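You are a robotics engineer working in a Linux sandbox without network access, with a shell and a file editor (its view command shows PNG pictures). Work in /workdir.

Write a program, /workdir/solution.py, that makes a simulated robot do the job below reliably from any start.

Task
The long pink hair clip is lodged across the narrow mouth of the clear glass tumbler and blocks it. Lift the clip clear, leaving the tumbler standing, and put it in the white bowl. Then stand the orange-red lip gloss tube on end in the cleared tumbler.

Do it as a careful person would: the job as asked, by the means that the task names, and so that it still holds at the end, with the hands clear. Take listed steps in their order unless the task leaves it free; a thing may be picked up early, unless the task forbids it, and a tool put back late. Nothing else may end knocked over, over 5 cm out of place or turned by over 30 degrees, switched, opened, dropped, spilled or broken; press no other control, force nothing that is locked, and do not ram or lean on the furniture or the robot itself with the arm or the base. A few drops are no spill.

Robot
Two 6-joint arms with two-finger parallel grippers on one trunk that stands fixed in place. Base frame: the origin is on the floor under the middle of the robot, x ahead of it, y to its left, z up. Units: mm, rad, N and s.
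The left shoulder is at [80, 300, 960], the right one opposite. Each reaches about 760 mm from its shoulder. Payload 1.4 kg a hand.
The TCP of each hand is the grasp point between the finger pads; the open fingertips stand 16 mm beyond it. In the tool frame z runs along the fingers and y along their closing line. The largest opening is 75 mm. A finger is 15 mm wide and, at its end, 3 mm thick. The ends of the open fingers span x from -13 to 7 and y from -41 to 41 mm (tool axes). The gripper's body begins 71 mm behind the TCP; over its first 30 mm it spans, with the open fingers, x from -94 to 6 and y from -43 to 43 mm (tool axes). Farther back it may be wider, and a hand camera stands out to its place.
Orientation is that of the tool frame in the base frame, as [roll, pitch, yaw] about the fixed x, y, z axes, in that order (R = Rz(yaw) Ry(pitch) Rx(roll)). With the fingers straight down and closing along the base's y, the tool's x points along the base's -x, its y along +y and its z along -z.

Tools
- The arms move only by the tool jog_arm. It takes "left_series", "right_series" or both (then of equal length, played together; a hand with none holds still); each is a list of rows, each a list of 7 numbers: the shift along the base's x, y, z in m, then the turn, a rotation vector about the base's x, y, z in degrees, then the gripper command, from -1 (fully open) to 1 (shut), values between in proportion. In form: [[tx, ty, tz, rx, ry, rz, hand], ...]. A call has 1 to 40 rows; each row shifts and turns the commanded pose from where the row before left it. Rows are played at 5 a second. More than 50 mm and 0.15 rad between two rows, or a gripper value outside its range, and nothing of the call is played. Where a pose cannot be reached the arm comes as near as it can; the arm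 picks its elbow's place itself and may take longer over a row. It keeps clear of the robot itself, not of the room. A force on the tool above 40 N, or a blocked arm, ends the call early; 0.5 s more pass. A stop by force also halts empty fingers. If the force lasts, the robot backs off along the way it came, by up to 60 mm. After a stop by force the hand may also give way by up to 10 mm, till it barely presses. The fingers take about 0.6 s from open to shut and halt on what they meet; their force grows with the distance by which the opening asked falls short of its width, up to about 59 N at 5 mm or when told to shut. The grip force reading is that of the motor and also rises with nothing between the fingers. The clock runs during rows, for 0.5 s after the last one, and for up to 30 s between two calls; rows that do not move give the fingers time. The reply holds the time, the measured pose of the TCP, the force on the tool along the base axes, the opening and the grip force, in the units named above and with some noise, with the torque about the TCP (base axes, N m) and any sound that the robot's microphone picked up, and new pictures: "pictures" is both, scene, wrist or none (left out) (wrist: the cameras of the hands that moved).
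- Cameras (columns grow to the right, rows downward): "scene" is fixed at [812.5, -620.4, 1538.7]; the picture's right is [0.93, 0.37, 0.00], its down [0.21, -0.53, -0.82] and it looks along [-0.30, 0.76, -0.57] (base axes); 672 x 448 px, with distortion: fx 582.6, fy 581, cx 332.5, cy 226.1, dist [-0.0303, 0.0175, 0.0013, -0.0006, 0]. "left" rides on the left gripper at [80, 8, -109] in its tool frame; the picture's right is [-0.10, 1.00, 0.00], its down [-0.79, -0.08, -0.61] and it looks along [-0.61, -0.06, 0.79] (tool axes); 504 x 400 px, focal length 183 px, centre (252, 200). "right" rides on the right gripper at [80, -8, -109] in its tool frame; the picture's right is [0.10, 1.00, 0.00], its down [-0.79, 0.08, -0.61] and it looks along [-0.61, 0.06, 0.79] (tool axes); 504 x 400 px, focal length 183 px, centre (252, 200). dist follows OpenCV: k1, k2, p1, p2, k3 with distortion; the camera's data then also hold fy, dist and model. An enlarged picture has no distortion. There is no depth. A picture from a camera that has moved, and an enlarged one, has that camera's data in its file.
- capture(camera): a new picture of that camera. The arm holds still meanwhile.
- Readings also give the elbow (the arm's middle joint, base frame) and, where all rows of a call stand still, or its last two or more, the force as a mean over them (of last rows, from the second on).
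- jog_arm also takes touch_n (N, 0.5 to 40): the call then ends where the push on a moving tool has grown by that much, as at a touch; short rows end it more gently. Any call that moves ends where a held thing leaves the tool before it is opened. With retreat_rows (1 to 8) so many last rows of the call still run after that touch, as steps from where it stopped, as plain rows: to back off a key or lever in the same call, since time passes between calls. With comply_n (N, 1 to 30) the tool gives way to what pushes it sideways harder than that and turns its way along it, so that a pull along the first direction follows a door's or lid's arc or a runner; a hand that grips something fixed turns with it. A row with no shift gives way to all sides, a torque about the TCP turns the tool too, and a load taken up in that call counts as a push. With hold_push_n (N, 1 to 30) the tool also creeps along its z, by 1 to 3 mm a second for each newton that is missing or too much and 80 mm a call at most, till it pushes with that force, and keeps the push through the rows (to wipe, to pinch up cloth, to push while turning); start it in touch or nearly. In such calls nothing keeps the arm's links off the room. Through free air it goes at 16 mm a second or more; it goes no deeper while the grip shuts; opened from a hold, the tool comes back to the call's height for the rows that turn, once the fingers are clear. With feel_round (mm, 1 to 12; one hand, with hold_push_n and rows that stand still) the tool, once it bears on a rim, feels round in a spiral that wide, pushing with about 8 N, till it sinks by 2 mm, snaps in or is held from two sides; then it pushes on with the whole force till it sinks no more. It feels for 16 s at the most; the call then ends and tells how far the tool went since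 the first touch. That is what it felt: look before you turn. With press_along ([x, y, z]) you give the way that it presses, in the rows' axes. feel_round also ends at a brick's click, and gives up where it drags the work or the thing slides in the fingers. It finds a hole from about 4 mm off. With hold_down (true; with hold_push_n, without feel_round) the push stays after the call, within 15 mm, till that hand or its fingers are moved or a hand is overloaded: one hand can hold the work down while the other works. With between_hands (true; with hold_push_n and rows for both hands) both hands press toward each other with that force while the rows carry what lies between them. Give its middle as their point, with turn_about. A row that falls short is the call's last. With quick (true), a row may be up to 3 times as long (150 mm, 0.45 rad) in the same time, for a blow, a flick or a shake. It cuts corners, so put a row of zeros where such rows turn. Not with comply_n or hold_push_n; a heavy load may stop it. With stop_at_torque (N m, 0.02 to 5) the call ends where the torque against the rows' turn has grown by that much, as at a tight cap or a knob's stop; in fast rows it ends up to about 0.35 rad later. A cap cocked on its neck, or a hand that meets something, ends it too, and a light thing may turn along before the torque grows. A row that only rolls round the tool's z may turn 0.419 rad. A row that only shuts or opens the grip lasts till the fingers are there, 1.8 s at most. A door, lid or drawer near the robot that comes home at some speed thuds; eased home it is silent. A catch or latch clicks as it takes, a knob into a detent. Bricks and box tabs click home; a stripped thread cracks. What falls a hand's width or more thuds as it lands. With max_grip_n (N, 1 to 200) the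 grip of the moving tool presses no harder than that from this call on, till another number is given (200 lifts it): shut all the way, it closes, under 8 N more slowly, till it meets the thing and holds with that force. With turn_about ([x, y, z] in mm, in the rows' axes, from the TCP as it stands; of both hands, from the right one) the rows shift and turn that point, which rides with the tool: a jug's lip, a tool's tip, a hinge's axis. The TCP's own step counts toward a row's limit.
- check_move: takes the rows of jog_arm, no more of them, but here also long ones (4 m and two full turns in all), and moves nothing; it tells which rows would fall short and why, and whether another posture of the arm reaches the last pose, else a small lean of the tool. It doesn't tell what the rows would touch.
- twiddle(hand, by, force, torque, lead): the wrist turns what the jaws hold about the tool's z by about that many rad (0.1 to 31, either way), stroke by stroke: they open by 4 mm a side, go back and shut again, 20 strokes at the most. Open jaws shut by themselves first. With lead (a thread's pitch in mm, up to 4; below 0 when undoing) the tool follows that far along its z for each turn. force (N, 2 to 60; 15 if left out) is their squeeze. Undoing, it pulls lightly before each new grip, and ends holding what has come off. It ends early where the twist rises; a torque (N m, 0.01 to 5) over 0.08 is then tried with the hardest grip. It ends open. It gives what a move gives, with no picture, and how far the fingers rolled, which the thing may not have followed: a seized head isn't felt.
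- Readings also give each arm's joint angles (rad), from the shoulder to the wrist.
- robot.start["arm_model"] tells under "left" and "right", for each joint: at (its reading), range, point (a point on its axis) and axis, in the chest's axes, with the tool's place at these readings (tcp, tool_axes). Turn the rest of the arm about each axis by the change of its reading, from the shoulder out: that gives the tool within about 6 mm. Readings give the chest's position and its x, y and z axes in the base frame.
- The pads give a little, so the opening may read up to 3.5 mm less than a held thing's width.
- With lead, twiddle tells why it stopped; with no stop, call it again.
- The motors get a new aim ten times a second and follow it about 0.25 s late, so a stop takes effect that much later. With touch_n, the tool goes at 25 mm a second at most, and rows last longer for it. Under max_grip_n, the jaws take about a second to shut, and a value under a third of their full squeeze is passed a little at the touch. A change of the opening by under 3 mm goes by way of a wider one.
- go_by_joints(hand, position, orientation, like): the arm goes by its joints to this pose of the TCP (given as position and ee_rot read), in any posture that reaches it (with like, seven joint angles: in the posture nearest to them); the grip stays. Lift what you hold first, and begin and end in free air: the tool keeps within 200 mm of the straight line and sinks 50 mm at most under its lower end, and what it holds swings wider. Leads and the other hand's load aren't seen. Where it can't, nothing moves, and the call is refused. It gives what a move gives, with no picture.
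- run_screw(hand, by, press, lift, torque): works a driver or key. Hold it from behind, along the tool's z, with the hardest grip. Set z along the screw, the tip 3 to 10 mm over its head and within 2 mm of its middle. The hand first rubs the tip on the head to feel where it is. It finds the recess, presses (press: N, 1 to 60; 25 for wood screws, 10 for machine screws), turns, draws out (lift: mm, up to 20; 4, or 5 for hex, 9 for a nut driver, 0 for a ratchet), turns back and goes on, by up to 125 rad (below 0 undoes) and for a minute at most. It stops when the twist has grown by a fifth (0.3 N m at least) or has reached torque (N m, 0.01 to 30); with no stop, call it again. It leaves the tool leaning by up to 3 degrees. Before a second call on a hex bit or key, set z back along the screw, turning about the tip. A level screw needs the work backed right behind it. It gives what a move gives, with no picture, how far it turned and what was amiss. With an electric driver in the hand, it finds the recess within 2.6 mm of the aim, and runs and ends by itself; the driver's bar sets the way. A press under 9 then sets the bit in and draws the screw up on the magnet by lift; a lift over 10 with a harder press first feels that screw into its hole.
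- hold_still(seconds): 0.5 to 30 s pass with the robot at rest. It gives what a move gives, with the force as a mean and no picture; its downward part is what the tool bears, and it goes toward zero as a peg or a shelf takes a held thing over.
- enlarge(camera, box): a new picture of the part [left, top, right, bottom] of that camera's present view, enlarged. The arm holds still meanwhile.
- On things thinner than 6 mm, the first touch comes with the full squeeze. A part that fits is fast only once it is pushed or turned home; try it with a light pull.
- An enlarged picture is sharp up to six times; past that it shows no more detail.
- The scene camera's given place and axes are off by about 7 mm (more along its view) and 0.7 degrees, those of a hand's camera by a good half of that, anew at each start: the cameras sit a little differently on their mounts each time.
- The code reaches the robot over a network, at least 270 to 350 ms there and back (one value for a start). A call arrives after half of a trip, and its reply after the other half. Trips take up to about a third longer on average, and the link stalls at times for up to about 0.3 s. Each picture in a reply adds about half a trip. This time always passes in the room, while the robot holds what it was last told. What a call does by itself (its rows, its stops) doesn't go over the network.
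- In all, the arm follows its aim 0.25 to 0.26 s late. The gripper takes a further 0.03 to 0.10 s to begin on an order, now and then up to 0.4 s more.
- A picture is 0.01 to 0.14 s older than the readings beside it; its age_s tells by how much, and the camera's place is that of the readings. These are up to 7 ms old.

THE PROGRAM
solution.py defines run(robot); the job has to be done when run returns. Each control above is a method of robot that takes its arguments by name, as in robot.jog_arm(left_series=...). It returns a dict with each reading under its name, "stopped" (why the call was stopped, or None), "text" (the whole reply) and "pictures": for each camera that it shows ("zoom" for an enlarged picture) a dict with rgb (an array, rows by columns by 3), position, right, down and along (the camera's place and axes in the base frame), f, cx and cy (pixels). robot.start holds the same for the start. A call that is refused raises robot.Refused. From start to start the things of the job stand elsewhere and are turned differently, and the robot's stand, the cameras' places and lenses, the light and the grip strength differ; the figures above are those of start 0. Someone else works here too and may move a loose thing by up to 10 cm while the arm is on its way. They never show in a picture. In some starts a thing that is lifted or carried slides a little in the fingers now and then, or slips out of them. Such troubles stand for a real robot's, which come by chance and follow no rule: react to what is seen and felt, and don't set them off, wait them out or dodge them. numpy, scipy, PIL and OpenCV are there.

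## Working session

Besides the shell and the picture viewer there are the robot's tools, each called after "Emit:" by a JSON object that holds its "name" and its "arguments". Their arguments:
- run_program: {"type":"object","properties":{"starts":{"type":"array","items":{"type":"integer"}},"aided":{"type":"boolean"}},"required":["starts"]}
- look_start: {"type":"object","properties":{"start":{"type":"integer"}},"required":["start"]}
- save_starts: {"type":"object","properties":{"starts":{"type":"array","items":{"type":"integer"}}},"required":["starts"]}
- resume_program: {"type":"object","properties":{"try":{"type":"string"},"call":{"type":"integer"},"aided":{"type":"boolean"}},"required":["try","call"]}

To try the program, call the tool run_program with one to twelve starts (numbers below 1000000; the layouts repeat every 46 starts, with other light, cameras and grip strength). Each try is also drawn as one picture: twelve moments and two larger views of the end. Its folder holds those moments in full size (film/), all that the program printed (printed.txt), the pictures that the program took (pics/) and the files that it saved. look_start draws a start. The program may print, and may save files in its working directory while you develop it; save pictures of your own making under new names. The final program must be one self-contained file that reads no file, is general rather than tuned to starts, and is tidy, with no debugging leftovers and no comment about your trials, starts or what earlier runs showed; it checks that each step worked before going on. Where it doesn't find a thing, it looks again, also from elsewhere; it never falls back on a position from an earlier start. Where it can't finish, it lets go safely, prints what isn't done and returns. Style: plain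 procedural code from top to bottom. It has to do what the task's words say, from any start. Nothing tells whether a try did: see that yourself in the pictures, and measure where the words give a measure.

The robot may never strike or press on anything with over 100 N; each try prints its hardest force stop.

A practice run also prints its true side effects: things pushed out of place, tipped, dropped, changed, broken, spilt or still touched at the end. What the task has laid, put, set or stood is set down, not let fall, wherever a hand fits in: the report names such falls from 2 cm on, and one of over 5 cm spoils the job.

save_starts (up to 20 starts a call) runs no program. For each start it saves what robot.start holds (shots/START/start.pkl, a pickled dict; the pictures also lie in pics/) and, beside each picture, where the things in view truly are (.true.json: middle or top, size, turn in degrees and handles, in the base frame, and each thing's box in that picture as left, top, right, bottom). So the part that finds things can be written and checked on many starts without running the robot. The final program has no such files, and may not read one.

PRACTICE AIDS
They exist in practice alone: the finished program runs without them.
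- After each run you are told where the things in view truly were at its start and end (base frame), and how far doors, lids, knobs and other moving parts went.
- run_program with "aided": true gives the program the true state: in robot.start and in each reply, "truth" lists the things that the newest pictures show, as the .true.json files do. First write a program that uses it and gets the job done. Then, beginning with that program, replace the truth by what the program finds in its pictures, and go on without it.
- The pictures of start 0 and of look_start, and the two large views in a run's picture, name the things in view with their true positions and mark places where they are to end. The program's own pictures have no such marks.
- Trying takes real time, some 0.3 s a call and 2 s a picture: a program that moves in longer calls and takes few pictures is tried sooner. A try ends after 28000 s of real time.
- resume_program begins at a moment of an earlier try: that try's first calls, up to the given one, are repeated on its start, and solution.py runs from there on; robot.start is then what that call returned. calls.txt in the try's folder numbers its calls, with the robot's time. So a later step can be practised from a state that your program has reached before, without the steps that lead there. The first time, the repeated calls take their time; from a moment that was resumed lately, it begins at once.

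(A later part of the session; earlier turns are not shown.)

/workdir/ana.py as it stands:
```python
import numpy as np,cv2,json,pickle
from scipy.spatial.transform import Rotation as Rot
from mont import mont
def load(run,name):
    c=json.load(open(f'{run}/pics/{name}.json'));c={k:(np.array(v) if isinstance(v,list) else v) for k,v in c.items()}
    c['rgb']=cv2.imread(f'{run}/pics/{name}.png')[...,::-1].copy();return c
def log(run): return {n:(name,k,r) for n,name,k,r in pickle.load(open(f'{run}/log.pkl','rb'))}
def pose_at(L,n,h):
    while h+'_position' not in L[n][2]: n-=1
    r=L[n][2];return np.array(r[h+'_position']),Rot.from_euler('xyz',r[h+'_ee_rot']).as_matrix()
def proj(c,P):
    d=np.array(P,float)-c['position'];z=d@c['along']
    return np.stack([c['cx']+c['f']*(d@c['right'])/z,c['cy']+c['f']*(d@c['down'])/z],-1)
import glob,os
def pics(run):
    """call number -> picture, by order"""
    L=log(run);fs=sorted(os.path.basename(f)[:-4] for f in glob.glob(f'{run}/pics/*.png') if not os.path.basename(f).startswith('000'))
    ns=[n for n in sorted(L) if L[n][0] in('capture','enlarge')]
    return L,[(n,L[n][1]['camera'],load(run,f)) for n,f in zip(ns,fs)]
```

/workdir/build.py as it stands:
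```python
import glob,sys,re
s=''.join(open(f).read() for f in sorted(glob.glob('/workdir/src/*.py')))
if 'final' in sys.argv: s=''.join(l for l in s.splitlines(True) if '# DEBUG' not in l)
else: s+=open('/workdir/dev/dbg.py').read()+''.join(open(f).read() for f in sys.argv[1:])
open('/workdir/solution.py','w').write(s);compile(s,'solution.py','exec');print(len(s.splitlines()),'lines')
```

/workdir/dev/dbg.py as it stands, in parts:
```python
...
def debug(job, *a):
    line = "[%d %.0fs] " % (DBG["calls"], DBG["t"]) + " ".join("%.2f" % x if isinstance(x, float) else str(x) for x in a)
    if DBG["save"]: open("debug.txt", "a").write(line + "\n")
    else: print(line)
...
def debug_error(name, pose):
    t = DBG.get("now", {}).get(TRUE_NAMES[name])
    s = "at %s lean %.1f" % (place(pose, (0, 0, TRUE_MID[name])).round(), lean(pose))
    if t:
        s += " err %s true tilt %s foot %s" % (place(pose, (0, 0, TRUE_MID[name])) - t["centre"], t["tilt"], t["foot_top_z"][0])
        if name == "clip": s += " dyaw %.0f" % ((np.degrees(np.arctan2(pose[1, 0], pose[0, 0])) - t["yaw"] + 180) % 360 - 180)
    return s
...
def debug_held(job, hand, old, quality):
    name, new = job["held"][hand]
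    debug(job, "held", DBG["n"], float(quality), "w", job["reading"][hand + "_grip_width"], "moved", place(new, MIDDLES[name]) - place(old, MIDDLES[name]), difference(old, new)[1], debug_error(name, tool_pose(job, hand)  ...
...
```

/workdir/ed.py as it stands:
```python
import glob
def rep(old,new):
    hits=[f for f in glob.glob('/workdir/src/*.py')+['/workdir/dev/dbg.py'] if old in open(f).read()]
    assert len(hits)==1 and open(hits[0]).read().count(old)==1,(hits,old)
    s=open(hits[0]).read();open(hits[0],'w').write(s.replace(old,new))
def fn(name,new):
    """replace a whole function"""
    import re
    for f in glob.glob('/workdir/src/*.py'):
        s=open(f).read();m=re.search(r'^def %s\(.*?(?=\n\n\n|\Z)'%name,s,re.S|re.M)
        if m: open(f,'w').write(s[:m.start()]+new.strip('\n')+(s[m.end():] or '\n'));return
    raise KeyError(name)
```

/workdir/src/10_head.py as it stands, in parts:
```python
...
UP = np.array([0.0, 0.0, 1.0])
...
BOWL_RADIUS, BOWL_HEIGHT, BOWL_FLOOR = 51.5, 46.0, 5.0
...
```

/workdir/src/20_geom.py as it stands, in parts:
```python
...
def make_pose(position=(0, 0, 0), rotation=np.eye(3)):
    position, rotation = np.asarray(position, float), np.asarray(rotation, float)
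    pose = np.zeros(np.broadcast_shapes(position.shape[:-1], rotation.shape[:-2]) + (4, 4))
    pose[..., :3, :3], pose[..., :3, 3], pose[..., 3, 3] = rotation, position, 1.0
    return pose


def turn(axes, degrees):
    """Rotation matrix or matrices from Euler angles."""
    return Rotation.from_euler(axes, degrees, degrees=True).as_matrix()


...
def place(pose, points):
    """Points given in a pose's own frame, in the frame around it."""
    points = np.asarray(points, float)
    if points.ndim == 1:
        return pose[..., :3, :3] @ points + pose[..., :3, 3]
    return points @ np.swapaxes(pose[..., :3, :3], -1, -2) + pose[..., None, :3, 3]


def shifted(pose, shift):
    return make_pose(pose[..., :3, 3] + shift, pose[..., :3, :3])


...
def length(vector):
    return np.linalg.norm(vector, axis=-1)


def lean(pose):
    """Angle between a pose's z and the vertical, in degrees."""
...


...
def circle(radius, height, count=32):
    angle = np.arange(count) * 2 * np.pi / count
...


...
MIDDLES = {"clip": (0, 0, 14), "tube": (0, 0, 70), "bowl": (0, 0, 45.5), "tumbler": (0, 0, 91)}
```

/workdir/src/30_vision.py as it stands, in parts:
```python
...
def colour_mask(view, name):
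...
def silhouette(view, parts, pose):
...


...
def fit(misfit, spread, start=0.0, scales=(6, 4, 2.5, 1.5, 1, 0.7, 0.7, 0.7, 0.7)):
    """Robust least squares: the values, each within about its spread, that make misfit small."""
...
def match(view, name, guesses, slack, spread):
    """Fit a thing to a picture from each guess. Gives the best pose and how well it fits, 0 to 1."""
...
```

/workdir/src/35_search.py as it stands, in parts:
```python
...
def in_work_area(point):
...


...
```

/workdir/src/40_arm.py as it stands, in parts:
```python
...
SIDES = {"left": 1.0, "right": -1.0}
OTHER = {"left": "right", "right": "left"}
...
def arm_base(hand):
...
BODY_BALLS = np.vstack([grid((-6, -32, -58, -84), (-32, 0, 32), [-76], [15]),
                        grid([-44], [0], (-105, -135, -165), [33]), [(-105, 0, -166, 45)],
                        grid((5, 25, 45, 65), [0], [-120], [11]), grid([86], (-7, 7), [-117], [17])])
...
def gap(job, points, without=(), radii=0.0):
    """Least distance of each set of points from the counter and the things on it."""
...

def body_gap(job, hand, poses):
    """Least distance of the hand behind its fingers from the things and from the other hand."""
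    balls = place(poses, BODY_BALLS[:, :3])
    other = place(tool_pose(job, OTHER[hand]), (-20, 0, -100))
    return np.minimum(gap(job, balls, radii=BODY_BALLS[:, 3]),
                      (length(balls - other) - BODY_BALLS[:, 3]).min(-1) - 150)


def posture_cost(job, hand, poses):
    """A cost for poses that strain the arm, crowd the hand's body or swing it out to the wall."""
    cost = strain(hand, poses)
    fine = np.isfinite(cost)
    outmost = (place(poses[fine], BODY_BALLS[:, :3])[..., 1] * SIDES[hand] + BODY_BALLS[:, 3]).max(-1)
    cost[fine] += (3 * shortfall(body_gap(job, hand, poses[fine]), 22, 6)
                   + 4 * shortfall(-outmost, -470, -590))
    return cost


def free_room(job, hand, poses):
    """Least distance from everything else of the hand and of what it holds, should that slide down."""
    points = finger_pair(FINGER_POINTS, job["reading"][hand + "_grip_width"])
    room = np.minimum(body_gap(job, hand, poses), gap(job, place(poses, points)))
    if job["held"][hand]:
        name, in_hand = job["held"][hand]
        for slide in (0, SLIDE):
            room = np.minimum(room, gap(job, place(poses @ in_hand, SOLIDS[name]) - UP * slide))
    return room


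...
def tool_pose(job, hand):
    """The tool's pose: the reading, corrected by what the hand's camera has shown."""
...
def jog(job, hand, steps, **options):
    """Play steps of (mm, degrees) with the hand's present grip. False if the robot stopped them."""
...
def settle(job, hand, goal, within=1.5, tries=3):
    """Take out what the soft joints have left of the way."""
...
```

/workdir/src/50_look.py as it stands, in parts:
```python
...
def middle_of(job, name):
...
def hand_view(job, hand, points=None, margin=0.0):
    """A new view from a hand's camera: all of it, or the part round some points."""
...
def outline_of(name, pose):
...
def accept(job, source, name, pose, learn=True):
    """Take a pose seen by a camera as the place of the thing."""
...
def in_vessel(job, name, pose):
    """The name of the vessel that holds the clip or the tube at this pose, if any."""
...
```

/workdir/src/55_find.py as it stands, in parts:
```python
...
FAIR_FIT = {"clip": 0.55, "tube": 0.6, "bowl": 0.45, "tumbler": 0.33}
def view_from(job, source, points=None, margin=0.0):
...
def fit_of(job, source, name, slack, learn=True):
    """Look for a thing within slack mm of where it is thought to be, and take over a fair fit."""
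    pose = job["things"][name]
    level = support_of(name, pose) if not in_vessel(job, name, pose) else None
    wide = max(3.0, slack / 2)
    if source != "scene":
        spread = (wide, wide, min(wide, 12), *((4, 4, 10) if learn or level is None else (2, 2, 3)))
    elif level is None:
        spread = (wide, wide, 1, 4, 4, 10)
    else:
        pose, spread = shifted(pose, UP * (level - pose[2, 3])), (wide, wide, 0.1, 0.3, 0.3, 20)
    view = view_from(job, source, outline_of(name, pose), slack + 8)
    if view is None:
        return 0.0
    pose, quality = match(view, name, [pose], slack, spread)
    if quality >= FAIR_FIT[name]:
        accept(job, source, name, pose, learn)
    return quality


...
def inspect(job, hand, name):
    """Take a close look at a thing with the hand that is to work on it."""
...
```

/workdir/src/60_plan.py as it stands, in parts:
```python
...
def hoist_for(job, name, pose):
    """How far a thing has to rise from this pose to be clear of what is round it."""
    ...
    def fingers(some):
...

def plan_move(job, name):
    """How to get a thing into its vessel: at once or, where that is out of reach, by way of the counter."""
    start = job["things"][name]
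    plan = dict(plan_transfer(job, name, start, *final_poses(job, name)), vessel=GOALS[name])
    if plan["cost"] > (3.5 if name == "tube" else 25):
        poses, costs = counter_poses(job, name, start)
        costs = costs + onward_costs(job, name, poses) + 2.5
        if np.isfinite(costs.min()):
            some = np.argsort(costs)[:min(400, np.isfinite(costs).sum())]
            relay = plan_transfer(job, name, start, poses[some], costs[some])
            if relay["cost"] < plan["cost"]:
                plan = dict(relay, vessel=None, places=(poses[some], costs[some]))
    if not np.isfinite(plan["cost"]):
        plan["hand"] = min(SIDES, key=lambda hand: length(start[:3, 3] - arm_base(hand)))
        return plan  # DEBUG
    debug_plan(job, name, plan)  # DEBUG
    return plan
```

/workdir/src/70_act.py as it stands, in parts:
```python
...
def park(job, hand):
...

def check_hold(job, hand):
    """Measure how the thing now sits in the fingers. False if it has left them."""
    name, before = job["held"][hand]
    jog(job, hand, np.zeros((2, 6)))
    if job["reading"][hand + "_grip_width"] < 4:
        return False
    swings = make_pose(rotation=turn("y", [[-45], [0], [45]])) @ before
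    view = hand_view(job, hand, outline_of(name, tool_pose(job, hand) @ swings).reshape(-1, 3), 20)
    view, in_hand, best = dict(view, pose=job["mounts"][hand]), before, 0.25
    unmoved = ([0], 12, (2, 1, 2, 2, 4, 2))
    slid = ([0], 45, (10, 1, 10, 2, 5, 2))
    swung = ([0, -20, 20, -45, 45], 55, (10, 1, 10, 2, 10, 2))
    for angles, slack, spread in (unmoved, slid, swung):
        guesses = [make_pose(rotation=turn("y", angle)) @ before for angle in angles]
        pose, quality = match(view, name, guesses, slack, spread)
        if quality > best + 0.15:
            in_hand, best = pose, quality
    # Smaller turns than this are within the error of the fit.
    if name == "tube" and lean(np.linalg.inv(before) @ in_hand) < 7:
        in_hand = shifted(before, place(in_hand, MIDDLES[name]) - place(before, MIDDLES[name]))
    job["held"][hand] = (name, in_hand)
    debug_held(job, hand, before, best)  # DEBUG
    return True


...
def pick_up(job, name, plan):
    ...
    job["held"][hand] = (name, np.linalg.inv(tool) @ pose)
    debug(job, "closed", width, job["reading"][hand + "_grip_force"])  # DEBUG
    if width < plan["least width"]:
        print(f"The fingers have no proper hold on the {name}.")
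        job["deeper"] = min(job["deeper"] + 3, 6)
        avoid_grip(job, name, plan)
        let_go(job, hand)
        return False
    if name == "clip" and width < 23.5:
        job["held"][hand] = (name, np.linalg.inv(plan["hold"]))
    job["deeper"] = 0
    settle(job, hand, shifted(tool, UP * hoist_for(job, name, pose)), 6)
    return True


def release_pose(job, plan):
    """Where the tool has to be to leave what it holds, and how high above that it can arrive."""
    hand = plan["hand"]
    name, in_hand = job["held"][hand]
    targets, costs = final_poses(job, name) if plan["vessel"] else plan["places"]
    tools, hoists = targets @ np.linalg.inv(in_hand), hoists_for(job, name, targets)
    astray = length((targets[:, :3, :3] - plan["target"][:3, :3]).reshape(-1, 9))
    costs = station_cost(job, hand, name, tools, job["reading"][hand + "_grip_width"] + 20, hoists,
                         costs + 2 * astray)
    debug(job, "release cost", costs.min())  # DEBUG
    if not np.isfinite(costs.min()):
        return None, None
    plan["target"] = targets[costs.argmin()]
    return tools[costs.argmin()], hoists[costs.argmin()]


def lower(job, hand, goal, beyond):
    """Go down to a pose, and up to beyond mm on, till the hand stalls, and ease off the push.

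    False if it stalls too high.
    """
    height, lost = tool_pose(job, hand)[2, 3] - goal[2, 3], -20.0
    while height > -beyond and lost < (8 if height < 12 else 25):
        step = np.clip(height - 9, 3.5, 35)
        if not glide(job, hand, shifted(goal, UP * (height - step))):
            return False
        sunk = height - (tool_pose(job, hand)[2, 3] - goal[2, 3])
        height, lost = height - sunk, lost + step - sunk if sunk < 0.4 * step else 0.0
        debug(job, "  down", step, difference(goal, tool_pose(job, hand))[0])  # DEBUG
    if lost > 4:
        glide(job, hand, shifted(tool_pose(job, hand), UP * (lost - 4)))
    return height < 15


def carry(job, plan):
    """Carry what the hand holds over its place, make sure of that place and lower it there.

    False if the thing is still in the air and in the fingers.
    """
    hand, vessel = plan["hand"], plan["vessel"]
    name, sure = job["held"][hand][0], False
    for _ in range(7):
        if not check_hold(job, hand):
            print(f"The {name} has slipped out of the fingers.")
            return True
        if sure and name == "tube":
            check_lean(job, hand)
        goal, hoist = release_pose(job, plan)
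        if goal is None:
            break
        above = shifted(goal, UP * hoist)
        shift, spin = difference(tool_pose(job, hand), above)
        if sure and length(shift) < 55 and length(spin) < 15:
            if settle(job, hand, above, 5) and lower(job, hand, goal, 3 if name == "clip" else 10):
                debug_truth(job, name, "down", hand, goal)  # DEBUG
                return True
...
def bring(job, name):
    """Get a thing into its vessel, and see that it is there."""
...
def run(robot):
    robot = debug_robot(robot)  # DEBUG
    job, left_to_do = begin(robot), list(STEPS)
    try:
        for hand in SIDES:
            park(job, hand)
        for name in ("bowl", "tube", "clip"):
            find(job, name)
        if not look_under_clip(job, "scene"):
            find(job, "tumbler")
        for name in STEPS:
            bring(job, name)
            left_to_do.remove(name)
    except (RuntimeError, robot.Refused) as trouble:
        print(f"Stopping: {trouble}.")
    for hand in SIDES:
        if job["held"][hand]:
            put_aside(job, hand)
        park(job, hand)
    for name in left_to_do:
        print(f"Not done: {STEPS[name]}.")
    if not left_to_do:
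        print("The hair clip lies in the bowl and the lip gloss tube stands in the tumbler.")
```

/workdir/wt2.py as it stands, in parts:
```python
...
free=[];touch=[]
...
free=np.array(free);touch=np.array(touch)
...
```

View /workdir/v/a.png

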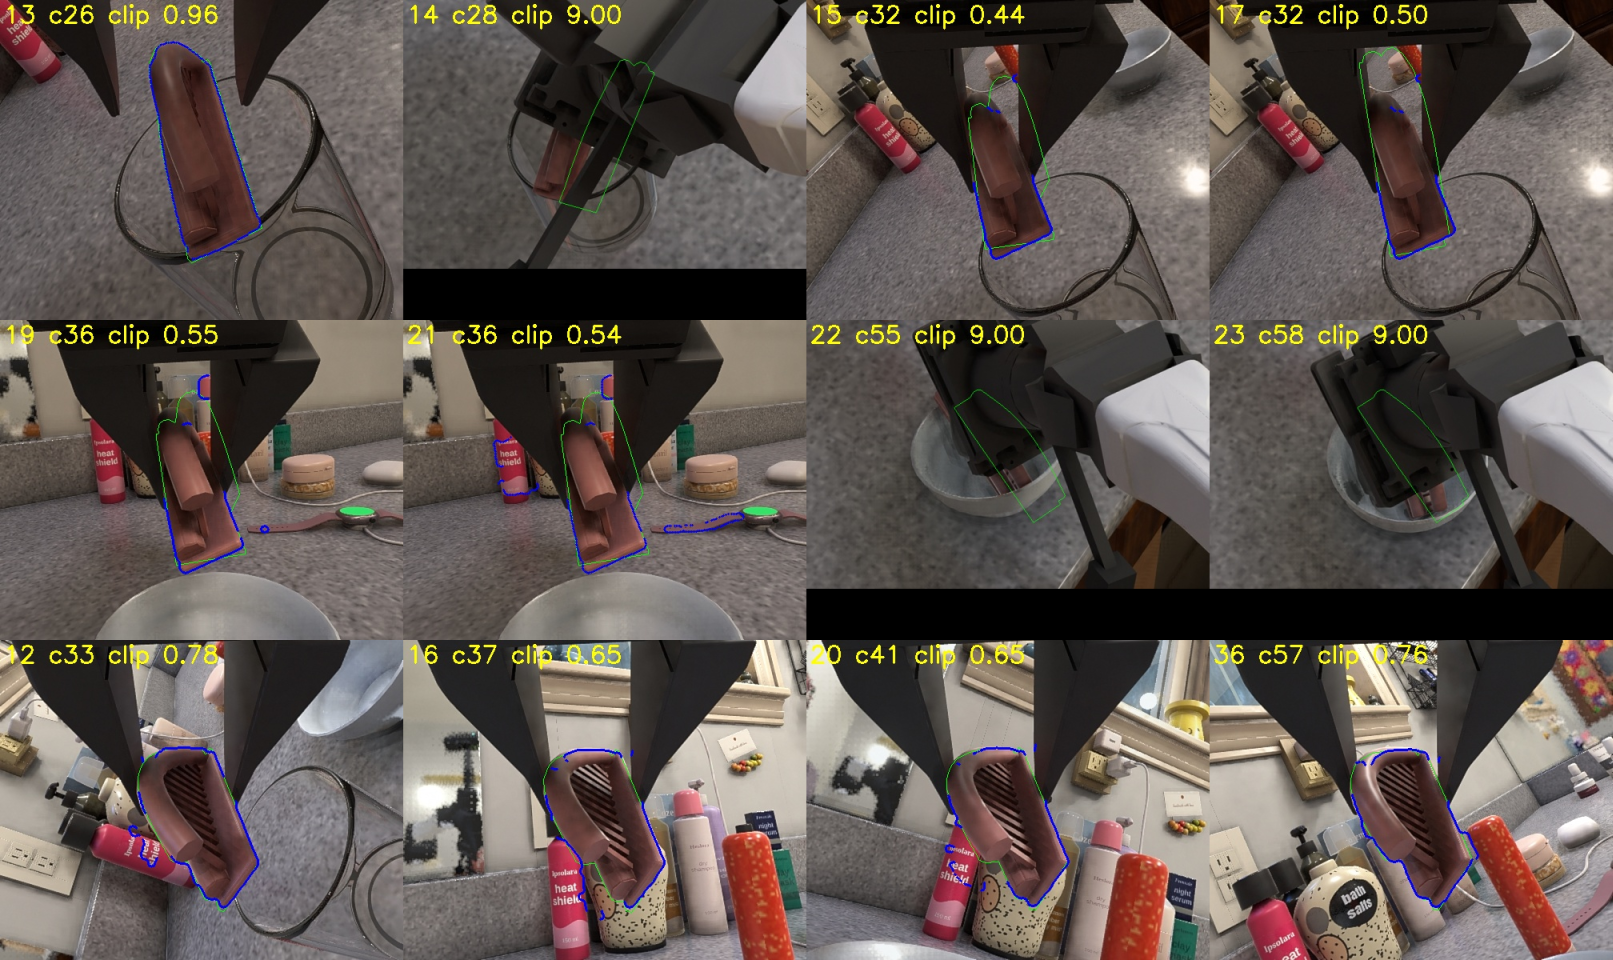

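```bash
cd /workdir && sed -i '/matplotlib/d;/plt\./d' wt2.py && cat >> wt2.py <<'EOF'
print(len(free),np.percentile(free[:,2],[5,25,50,75,90,95,99,100]))
print(np.sort(touch[:,2]))
EOF
python3 wt2.py; python3 steps.py 011_16 228 240;  python3 steps.py 011_27 48 62
```

```text
[-0.31  1.13 -0.05] [6.36 1.28 0.07] [-1.64  1.77 -0.04] [6.45 1.35 0.09]
126 [-1.05  0.33  1.3   1.8   2.65  3.22  4.35  5.3 ]
[-1.4 -0.2  0.3  0.5  0.6  0.6  0.6  0.6  1.   1.   1.   1.1  1.3  1.3  1.3  1.4  1.5  1.5  1.6  1.8  1.9  1.9  1.9  2.1  2.3  2.4  2.4  2.5  2.5  3.1  3.5  3.8  4.4  4.7  5. ]
228 left 3 cmd [ -0.1  -0.8 -35. ] [-0.2 -0.4  0.2] moved None pos [773.3 115.3 972. ] F [-4.3  0.6  0.2] w 26.5  
229 left 2 cmd [  0.   -1.4 -20.9] [-0.1  0.7 -0.2] moved [-0.5 -1.3 -6.9] pos [772.8 114.  965.1] F [ 4.9 -1.4  1.7] w 26.5  
230 left 2 cmd [  0.5  -0.1 -14. ] [ 0.2  1.5 -0.1] moved [ -0.5  -0.1 -18.7] pos [772.3 113.9 946.4] F [-10.9   1.4   0.1] w 26.5  
231 left 1 cmd [ 1.3 -0.1 -3.5] [ 0.1 -0.5 -0.1] moved [ 1.2  0.1 -2.1] pos [773.5 114.  944.3] F [-4.5  0.8  0.8] w 26.5  
232 left 1 cmd [ 0.1 -0.2 -3.5] [ 0.2 -0.3  0.1] moved [ 1.1 -0.8  0.5] pos [774.6 113.2 944.8] F [-2.   0.6  2.6] w 26.5  
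233 left 1 cmd [-1.   0.6 -3.5] [0.3 0.4 0.2] moved [-1.1 -1.9 -3.8] pos [773.5 111.3 941. ] F [-10.    2.9   1.2] w 26.5  
234 left 1 cmd [ 0.1  2.5 -3.5] [0.1 0.3 0.2] moved [ 1.2  3.7 -0.3] pos [774.7 115.  940.7] F [-13.3   2.4   1.2] w 26.5  
235 left 1 cmd [-1.1 -1.2 -3.5] [ 0.   0.4 -0.3] moved [-0.3 -0.6 -0.1] pos [774.4 114.4 940.6] F [-11.1   2.3   1.8] w 26.5  
236 left 1 cmd [-0.8 -0.6 -3.5] [0.2 0.6 0. ] moved [-0.3 -1.4 -0.1] pos [774.1 113.  940.5] F [-12.    2.3   1.5] w 26.5  
237 left 1 cmd [0. 0. 6.] [0. 0. 0.] moved [0.1 0.8 0.4] pos [774.2 113.8 940.9] F [-6.5  1.2 -0.2] w 26.5  
238 enlarge scene
239 left 1 cmd [0. 0. 0.] [0. 0. 0.] moved [-0.2 -0.6  0.6] pos [774.  113.2 941.5] F [ 0.5 -0.1  0.3] w 46.5  
240 left 2 cmd [0. 0. 0.] [0. 0. 0.] moved [ 0.   0.  -0.1] pos [774.  113.2 941.4] F [ 0.5 -0.3 -0.1] w 46.5  
48 left 3 cmd [ -1.5  -6.  -10.4] [-1.2 -0.7 -0.6] moved None pos [595.3 -13.3 913.8] F [ 3.8 -1.6 -0.2] w 20.8  
49 left 3 cmd [  2.2  -2.1 -35. ] [-0.3 -0.3  0.2] moved [  5.5  -4.4 -18.8] pos [600.8 -17.7 895. ] F [ 3.7 -2.2  1.6] w 20.7  
50 left 3 cmd [ -3.2   2.3 -33.3] [1.  1.6 0.1] moved [  6.5  -5.  -10.2] pos [607.3 -22.7 884.8] F [-5.6  3.2  2.9] w 20.7  
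51 left 3 cmd [ -9.7   7.3 -23. ] [2.4 3.6 0.1] moved [ -3.3   2.9 -14.2] pos [604.  -19.8 870.6] F [-2.3  0.9  3.9] w 20.7  
52 left 1 cmd [-6.3  4.3 -8.9] [0.9 1.6 0.3] moved [-0.1  0.1 -0.6] pos [603.9 -19.7 870. ] F [-1.3  1.6  5.3] w 20.7  
53 left 1 cmd [-6.2  4.2 -8.3] [0.8 1.6 0.1] moved [ 1.2 -0.2 -1.7] pos [605.1 -19.9 868.3] F [-4.1  2.9  4.5] w 20.7  
54 left 1 cmd [-7.4  4.4 -6.6] [1.1 1.9 0.1] moved [-1.1  1.1 -0.9] pos [604.  -18.8 867.4] F [ 5.4 -3.2  7. ] w 20.7  
55 left 1 cmd [-6.3  3.3 -5.7] [ 1.   1.6 -0.1] moved [-1.5  0.8 -1.5] pos [602.5 -18.  865.9] F [-0.9 -0.5  5.9] w 20.6  
56 left 1 cmd [-4.8  2.5 -4.2] [ 0.6  1.2 -0. ] moved [ 8.4 -4.   9.4] pos [610.9 -22.  875.3] F [-1.3  0.1 -0.6] w 20.7 stopped in row 1 (left hand): the arm was blocked (hand on something outside); the commanded pose is now the measured one 
57 left 7 cmd [-13.2   6.5  38.5] [ 2.   3.7 -0.3] moved [-23.8  13.4  16.5] pos [587.1  -8.6 891.8] F [-1.7  0.5 -2.4] w 20.7  
58 left 5 cmd [10.5 -6.8 21.8] [-2.1 -3.7 -0. ] moved [ 8.8 -6.3 19.5] pos [595.9 -14.9 911.3] F [ 0.4  0.2 -2.2] w 20.7  
59 left 2 cmd [0. 0. 0.] [0. 0. 0.] moved [0.1 0.  0.2] pos [596.  -14.9 911.5] F [ 1.3 -0.7 -1.2] w 20.7  
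60 enlarge left
61 left 8 cmd [-6.6 -8.2 15.6] [-13.   14.3  13.7] moved [ -4.8 -11.5  33.9] pos [591.2 -26.4 945.4] F [-5.3  2.6 -1.6] w 20.7  
62 enlarge left
```

```bash
cd /workdir && cat > /tmp/e.py <<'EOF'
from ed import *
fn("check_hold", '''def check_hold(job, hand, *others):
    """Measure how the thing now sits in the fingers. False if it has left them.

    others are further ways in which it may sit there without having slid.
    """
    name, before = job["held"][hand]
    jog(job, hand, np.zeros((2, 6)))
    if job["reading"][hand + "_grip_width"] < 4:
        return False
    swings = list(make_pose(rotation=turn("y", [[0], [-20], [20], [-45], [45]])) @ before)
    view = hand_view(job, hand, outline_of(name, tool_pose(job, hand) @ swings).reshape(-1, 3), 20)
    view, in_hand, to_beat = dict(view, pose=job["mounts"][hand]), before, 0.4
    unmoved = [([pose], 12, (2, 1, 2, 2, 4, 2)) for pose in (before, *others)]
    slid = ([before], 45, (10, 1, 10, 2, 5, 2))
    swung = (swings, 55, (10, 1, 10, 2, 10, 2))
    for guesses, slack, spread in (*unmoved, slid, swung):
        pose, quality = match(view, name, guesses, slack, spread)
        if quality > to_beat:
            in_hand = pose
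        if quality > to_beat or slack < 45:
            to_beat = max(to_beat, quality + 0.15)
    # Smaller turns than this are within the error of the fit.
    if name == "tube" and lean(np.linalg.inv(before) @ in_hand) < 7:
        in_hand = shifted(before, place(in_hand, MIDDLES[name]) - place(before, MIDDLES[name]))
    job["held"][hand] = (name, in_hand)
    debug_held(job, hand, before, to_beat - 0.15)  # DEBUG
    return True
''')
rep('''    if name == "clip" and width < 23.5:
        job["held"][hand] = (name, np.linalg.inv(plan["hold"]))
    job["deeper"] = 0
    settle(job, hand, shifted(tool, UP * hoist_for(job, name, pose)), 6)
    return True
''','''    job["deeper"] = 0
    settle(job, hand, shifted(tool, UP * hoist_for(job, name, pose)), 6)
    if name == "clip" and width < 23.5:
        job["held"][hand] = (name, np.linalg.inv(plan["hold"]))
        check_hold(job, hand, np.linalg.inv(tool) @ pose)
    return True
''')
rep('''def release_pose(job, plan):
    """Where the tool has to be to leave what it holds, and how high above that it can arrive."""
''','''def release_pose(job, plan, firmness):
    """Where the tool has to be to leave what it holds, and how high above that it can arrive.

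    The greater the firmness, the more it keeps to the target that was chosen before.
    """
''')
rep("costs + 2 * astray)","costs + firmness * astray)")
rep("    for _ in range(7):\n        if not check_hold","    for attempt in range(7):\n        if not check_hold")
rep("goal, hoist = release_pose(job, plan)","goal, hoist = release_pose(job, plan, 2 + 3 * attempt ** 2)")
rep("if sunk < 0.4 * step else 0.0","if abs(sunk) < 0.4 * step else 0.0")
fn("body_gap", '''def body_gap(job, poses):
    """Least distance of the hand behind its fingers from the counter and the things on it."""
    return gap(job, place(poses, BODY_BALLS[:, :3]), radii=BODY_BALLS[:, 3])
''')
rep("body_gap(job, hand, poses[fine])","body_gap(job, poses[fine])")
rep('''    room = np.minimum(body_gap(job, hand, poses), gap(job, place(poses, points)))
''','''    other_hand = place(tool_pose(job, OTHER[hand]), (-20, 0, -100))
    room = (length(place(poses, BODY_BALLS[:, :3]) - other_hand) - BODY_BALLS[:, 3]).min(-1) - 150
    room = np.minimum(room, np.minimum(body_gap(job, poses), gap(job, place(poses, points))))
''')
rep('''            if quality >= FAIR_FIT[name]:
                accept(job, source, name, pose)
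                return True''','''            if quality >= FAIR_FIT[name] and in_work_area(pose[:3, 3]):
                accept(job, source, name, pose)
                return True''')
EOF
PYTHONPATH=/workdir python3 /tmp/e.py && python3 build.py && python3 -c "import solution" && grep -n "body_gap" src/*
```

```text
1625 lines
src/40_arm.py:130:def body_gap(job, poses):
src/40_arm.py:140:    cost[fine] += (3 * shortfall(body_gap(job, poses[fine]), 22, 6)
src/40_arm.py:150:    room = np.minimum(room, np.minimum(body_gap(job, poses), gap(job, place(poses, points))))
```

```bash
cd /workdir && cat > /tmp/e.py <<'EOF'
from ed import *
fn("is_done", '''def clip_shows_in_bowl(job, source):
    bowl = job["things"]["bowl"]
    view = view_from(job, source, outline_of("bowl", bowl), 10)
    if view is None:
        return False
    middle = silhouette(view, [circle(BOWL_RADIUS - 20, BOWL_HEIGHT)], bowl)
    debug(job, "pink share", source, colour_mask(view, "clip")[middle > 0].mean(), debug_error("clip", job["things"]["clip"]))  # DEBUG
    return (colour_mask(view, "clip") * middle).sum() > 0.1 * middle.sum()


def is_done(job, hand, name):
    """Look whether the clip shows in the middle of the bowl, or the tube upright in the tumbler."""
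    if name == "clip":
        inspect(job, hand, "bowl")
        return clip_shows_in_bowl(job, hand)
    inspect(job, hand, "tube")
    inspect(job, hand, "tumbler")
    return in_vessel(job, name, job["things"][name]) == "tumbler" and lean(job["things"][name]) < 10
''')
rep('''            left_to_do.remove(name)
''','''            left_to_do.remove(name)
        for hand in SIDES:
            park(job, hand)
        if not (clip_shows_in_bowl(job, "scene") or is_done(job, nearest_hand(job, "bowl"), "clip")):
            left_to_do.append("clip")
            bring(job, "clip")
            left_to_do.remove("clip")
''')
rep('''def plan_move(job, name):''','''def nearest_hand(job, name):
    return min(SIDES, key=lambda hand: length(middle_of(job, name) - arm_base(hand)))


def plan_move(job, name):''')
rep('''min(SIDES, key=lambda hand: length(start[:3, 3] - arm_base(hand)))''','nearest_hand(job, name)')
EOF
PYTHONPATH=/workdir python3 /tmp/e.py && python3 build.py && python3 -c "import solution"
```

```text
1642 lines
```

Emit:
{"name": "run_program", "arguments": {"starts": [57,60,63,64,65,66,67,68,69,71,72,74], "aided": true}}

```text
start 57: the program ran to its end; ended at 210 s after 143 calls; force stops 0; side effects: none; picture: runs/012_start57/film.png
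truly, at the start (base frame, mm): banana hair clip middle [610.0, 226.0, 922.0], turned 166.0 degrees; mixing dish middle [698.0, 42.0, 843.0], turned -79.0 degrees; lip gloss tube middle [690.0, -120.0, 850.0], turned -180.0 degrees; tumbler middle [611.0, 231.0, 866.0], turned 166.0 degrees; banana hair clip clasp middle [606.0, 230.0, 932.0], turned to -0.0 degrees (shut 0.0, open 100.0); fitness watch middle [655.0, -275.0, 829.0], turned -120.0 degrees; charging puck middle [653.0, -278.0, 823.0], turned 180.0 degrees; end vanity drawer middle [653.0, 292.0, 687.0], slid to 0.0 (shut 0.0, open 330.0); shallow vanity drawer middle [654.0, -344.0, 687.0], slid to 0.0 (shut 0.0, open 330.0); watch cord middle [741.0, -334.0, 877.0]; lip gloss tube cap middle [690.0, -120.0, 890.0], turned -180.0 degrees; blush case lid middle [776.0, -335.0, 868.0], turned to -0.0 degrees (shut 0.0, open 110.0); blush case middle [776.0, -335.0, 853.0], turned -80.0 degrees; balm tin lid middle [778.0, -334.0, 838.0], turned -120.0 degrees; dark hair ribbon middle [237.0, 605.0, 1053.0], its own corners [[216.0, 589.0, 927.0], [251.0, 591.0, 925.0], [254.0, 632.0, 938.0], [221.0, 618.0, 935.0]], 12% lying open; balm tin middle [778.0, -334.0, 830.0], turned -120.0 degrees
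truly, at the end (base frame, mm): banana hair clip middle [707.0, 35.0, 856.0], turned 41.0 degrees; mixing dish middle [698.0, 42.0, 843.0], turned -78.0 degrees; tumbler middle [611.0, 231.0, 866.0], turned 166.0 degrees; lip gloss tube cap middle [612.0, 233.0, 902.0], turned 168.0 degrees; dark hair ribbon middle [237.0, 605.0, 1053.0], its own corners [[216.0, 589.0, 927.0], [251.0, 591.0, 925.0], [254.0, 632.0, 938.0], [221.0, 618.0, 935.0]], 12% lying open; fitness watch middle [655.0, -275.0, 829.0], turned -120.0 degrees; charging puck middle [653.0, -278.0, 823.0], turned 180.0 degrees; tiger hair ribbon middle [168.0, 595.0, 1094.0], its own corners [[131.0, 596.0, 1012.0], [193.0, 586.0, 1006.0], [196.0, 587.0, 1022.0], [140.0, 626.0, 1020.0]], 13% lying open; cat figurine middle [372.0, 648.0, 1152.0], turned 0.0 degrees; pillar candle middle [322.0, 656.0, 1171.0], turned -180.0 degrees; sheep figurine middle [515.0, 649.0, 1137.0], turned 0.0 degrees; pillar candle middle [274.0, 657.0, 1171.0], turned 180.0 degrees; toadstool figurine middle [438.0, 671.0, 1167.0], turned 0.0 degrees; watch cord middle [741.0, -334.0, 877.0]; swab box middle [568.0, 644.0, 1156.0], turned 0.0 degrees; end vanity drawer middle [653.0, 292.0, 687.0], slid to 0.0 (shut 0.0, open 330.0)
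truly, parts that move: banana hair clip clasp turns from 0 (shut) to 100 (open) degrees: -0 at the start, -0 to -0 on the way, -0 at the end; end vanity drawer slides from 0 (shut) to 330 (open) mm: 0 at the start, 0 to 0 on the way, 0 at the end; shallow vanity drawer slides from 0 (shut) to 330 (open) mm: 0 at the start, 0 to 0 on the way, 0 at the end; blush case lid turns from 0 (shut) to 110 (open) degrees: -0 at the start, -0 to -0 on the way, -0 at the end
The left arm was stopped: stopped in row 8 (left hand): the held thing left the tool; the commanded pose is now the measured one
The tube has slipped out of the fingers.
The hair clip lies in the bowl and the lip gloss tube stands in the tumbler.

start 60: the program ran to its end; ended at 154 s after 103 calls; force stops 2, the hardest at 40 N; side effects: none; picture: runs/012_start60/film.png
truly, at the start (base frame, mm): banana hair clip middle [564.0, 292.0, 922.0], turned -154.0 degrees; mixing dish middle [583.0, 142.0, 843.0], turned 45.0 degrees; lip gloss tube middle [690.0, -120.0, 850.0], turned -180.0 degrees; tumbler middle [562.0, 296.0, 866.0], turned -154.0 degrees; banana hair clip clasp middle [559.0, 292.0, 932.0], turned to -0.0 degrees (shut 0.0, open 100.0); fitness watch middle [655.0, -275.0, 829.0], turned -120.0 degrees; charging puck middle [653.0, -278.0, 823.0], turned 180.0 degrees; end vanity drawer middle [653.0, 292.0, 687.0], slid to 0.0 (shut 0.0, open 330.0); shallow vanity drawer middle [654.0, -344.0, 687.0], slid to 0.0 (shut 0.0, open 330.0); lip gloss tube cap middle [690.0, -120.0, 890.0], turned -180.0 degrees; watch cord middle [741.0, -334.0, 877.0]; dark hair ribbon middle [237.0, 605.0, 1053.0], its own corners [[216.0, 589.0, 927.0], [251.0, 591.0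, 925.0], [254.0, 632.0, 938.0], [221.0, 618.0, 935.0]], 12% lying open; balm tin lid middle [778.0, -334.0, 838.0], turned -120.0 degrees; balm tin middle [778.0, -334.0, 830.0], turned -120.0 degrees; tiger hair ribbon middle [168.0, 595.0, 1094.0], its own corners [[131.0, 596.0, 1012.0], [193.0, 586.0, 1006.0], [196.0, 587.0, 1022.0], [140.0, 626.0, 1020.0]], 13% lying open; cat figurine middle [372.0, 648.0, 1152.0], turned 0.0 degrees
truly, at the end (base frame, mm): banana hair clip middle [592.0, 151.0, 856.0], turned -47.0 degrees; mixing dish middle [585.0, 144.0, 843.0], turned 52.0 degrees; lip gloss tube middle [572.0, 298.0, 862.0], turned 172.0 degrees; tumbler middle [562.0, 296.0, 866.0], turned -154.0 degrees; lip gloss tube cap middle [572.0, 298.0, 902.0], turned 172.0 degrees; banana hair clip clasp middle [590.0, 143.0, 863.0], turned to -0.0 degrees (shut 0.0, open 100.0); dark hair ribbon middle [237.0, 605.0, 1053.0], its own corners [[216.0, 589.0, 927.0], [251.0, 591.0, 925.0], [254.0, 632.0, 938.0], [221.0, 618.0, 935.0]], 12% lying open; fitness watch middle [655.0, -275.0, 829.0], turned -120.0 degrees; cat figurine middle [372.0, 648.0, 1152.0], turned 0.0 degrees; tiger hair ribbon middle [168.0, 595.0, 1094.0], its own corners [[131.0, 596.0, 1012.0], [193.0, 586.0, 1006.0], [196.0, 587.0, 1022.0], [140.0, 626.0, 1020.0]], 13% lying open; sheep figurine middle [515.0, 649.0, 1137.0], turned 0.0 degrees; pillar candle middle [322.0, 656.0, 1171.0], turned -180.0 degrees; black hair ribbon middle [253.0, 489.0, 1326.0], its own corners [[217.0, 493.0, 1215.0], [260.0, 487.0, 1208.0], [283.0, 495.0, 1233.0], [235.0, 487.0, 1226.0]], 7% lying open; toadstool figurine middle [438.0, 671.0, 1167.0], turned 0.0 degrees; pillar candle middle [274.0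, 657.0, 1171.0], turned 180.0 degrees; swab box middle [568.0, 644.0, 1156.0], turned 0.0 degrees
truly, parts that move: banana hair clip clasp turns from 0 (shut) to 100 (open) degrees: -0 at the start, -0 to -0 on the way, -0 at the end; end vanity drawer slides from 0 (shut) to 330 (open) mm: 0 at the start, 0 to 0 on the way, 0 at the end; shallow vanity drawer slides from 0 (shut) to 330 (open) mm: 0 at the start, 0 to 0 on the way, 0 at the end; blush case lid turns from 0 (shut) to 110 (open) degrees: -0 at the start, -0 to -0 on the way, -0 at the end
The left arm was stopped: stopped in row 18 (left hand): the force on the tool passed its limit at 40 N (the readings are from after the stop); the commanded pose is now the measured one
The left arm was stopped: stopped in row 2 (left hand): the force on the tool passed its limit at 40 N (the readings are from after the stop); the commanded pose is now the measured one
The hair clip lies in the bowl and the lip gloss tube stands in the tumbler.

start 63: the program ran to its end; ended at 173 s after 118 calls; force stops 0; side effects: none; picture: runs/012_start63/film.png
truly, at the start (base frame, mm): banana hair clip middle [515.0, 206.0, 922.0], turned -121.0 degrees; mixing dish middle [732.0, 204.0, 843.0], turned -16.0 degrees; lip gloss tube middle [690.0, -20.0, 850.0], turned -180.0 degrees; tumbler middle [511.0, 209.0, 866.0], turned -121.0 degrees; banana hair clip clasp middle [511.0, 204.0, 932.0], turned to -0.0 degrees (shut 0.0, open 100.0); fitness watch middle [655.0, -175.0, 829.0], turned -120.0 degrees; charging puck middle [653.0, -178.0, 823.0], turned 180.0 degrees; shallow vanity drawer middle [654.0, -244.0, 687.0], slid to 0.0 (shut 0.0, open 330.0); end vanity drawer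 middle [653.0, 392.0, 687.0], slid to 0.0 (shut 0.0, open 330.0); watch cord middle [741.0, -234.0, 877.0]; soap bar middle [745.0, -376.0, 834.0], turned -72.0 degrees; blush case lid middle [776.0, -235.0, 868.0], turned to -0.0 degrees (shut 0.0, open 110.0); blush case middle [776.0, -235.0, 853.0], turned -80.0 degrees; balm tin lid middle [778.0, -234.0, 838.0], turned -120.0 degrees; balm tin middle [778.0, -234.0, 830.0], turned -120.0 degrees; lip gloss tube cap middle [690.0, -20.0, 890.0], turned -180.0 degrees
truly, at the end (base frame, mm): banana hair clip middle [755.0, 196.0, 859.0], turned -115.0 degrees; mixing dish middle [736.0, 204.0, 843.0], turned -24.0 degrees; lip gloss tube middle [508.0, 209.0, 862.0], turned -163.0 degrees; tumbler middle [511.0, 209.0, 866.0], turned -121.0 degrees; lip gloss tube cap middle [508.0, 209.0, 902.0], turned -163.0 degrees; fitness watch middle [655.0, -175.0, 829.0], turned -120.0 degrees; charging puck middle [653.0, -178.0, 823.0], turned 180.0 degrees; watch cord middle [741.0, -234.0, 877.0]; banana hair clip clasp middle [745.0, 195.0, 865.0], turned to -0.0 degrees (shut 0.0, open 100.0); soap bar middle [745.0, -376.0, 834.0], turned -72.0 degrees; dark hair ribbon middle [237.0, 705.0, 1053.0], its own corners [[216.0, 689.0, 927.0], [251.0, 691.0, 925.0], [254.0, 732.0, 938.0], [221.0, 718.0, 935.0]], 12% lying open; end vanity drawer middle [653.0, 392.0, 687.0], slid to 0.0 (shut 0.0, open 330.0); blush case lid middle [776.0, -235.0, 868.0], turned to -0.0 degrees (shut 0.0, open 110.0); shallow vanity drawer middle [654.0, -244.0, 687.0], slid to 0.0 (shut 0.0, open 330.0); blush case middle [776.0, -235.0, 853.0], turned -80.0 degrees; balm tin lid middle [778.0, -234.0, 838.0], turned -120.0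 degrees
truly, parts that move: banana hair clip clasp turns from 0 (shut) to 100 (open) degrees: -0 at the start, -0 to -0 on the way, -0 at the end; shallow vanity drawer slides from 0 (shut) to 330 (open) mm: 0 at the start, 0 to 0 on the way, 0 at the end; end vanity drawer slides from 0 (shut) to 330 (open) mm: 0 at the start, 0 to 0 on the way, 0 at the end; blush case lid turns from 0 (shut) to 110 (open) degrees: -0 at the start, -0 to -0 on the way, -0 at the end
The hair clip lies in the bowl and the lip gloss tube stands in the tumbler.

start 64: the program ran to its end; ended at 162 s after 113 calls; force stops 0; side effects: none; picture: runs/012_start64/film.png
truly, at the start (base frame, mm): banana hair clip middle [625.0, 250.0, 922.0], turned 156.0 degrees; mixing dish middle [706.0, 61.0, 843.0], turned -33.0 degrees; lip gloss tube middle [690.0, -70.0, 850.0], turned -180.0 degrees; tumbler middle [627.0, 255.0, 866.0], turned 156.0 degrees; banana hair clip clasp middle [622.0, 255.0, 932.0], turned to -0.0 degrees (shut 0.0, open 100.0); fitness watch middle [655.0, -225.0, 829.0], turned -120.0 degrees; charging puck middle [653.0, -228.0, 823.0], turned 180.0 degrees; end vanity drawer middle [653.0, 342.0, 687.0], slid to 0.0 (shut 0.0, open 330.0); shallow vanity drawer middle [654.0, -294.0, 687.0], slid to 0.0 (shut 0.0, open 330.0); watch cord middle [741.0, -284.0, 877.0]; lip gloss tube cap middle [690.0, -70.0, 890.0], turned -180.0 degrees; soap bar middle [745.0, -426.0, 834.0], turned -72.0 degrees; blush case lid middle [776.0, -285.0, 868.0], turned to -0.0 degrees (shut 0.0, open 110.0); blush case middle [776.0, -285.0, 853.0], turned -80.0 degrees; balm tin lid middle [778.0, -284.0, 838.0], turned -120.0 degrees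; balm tin middle [778.0, -284.0, 830.0], turned -120.0 degrees
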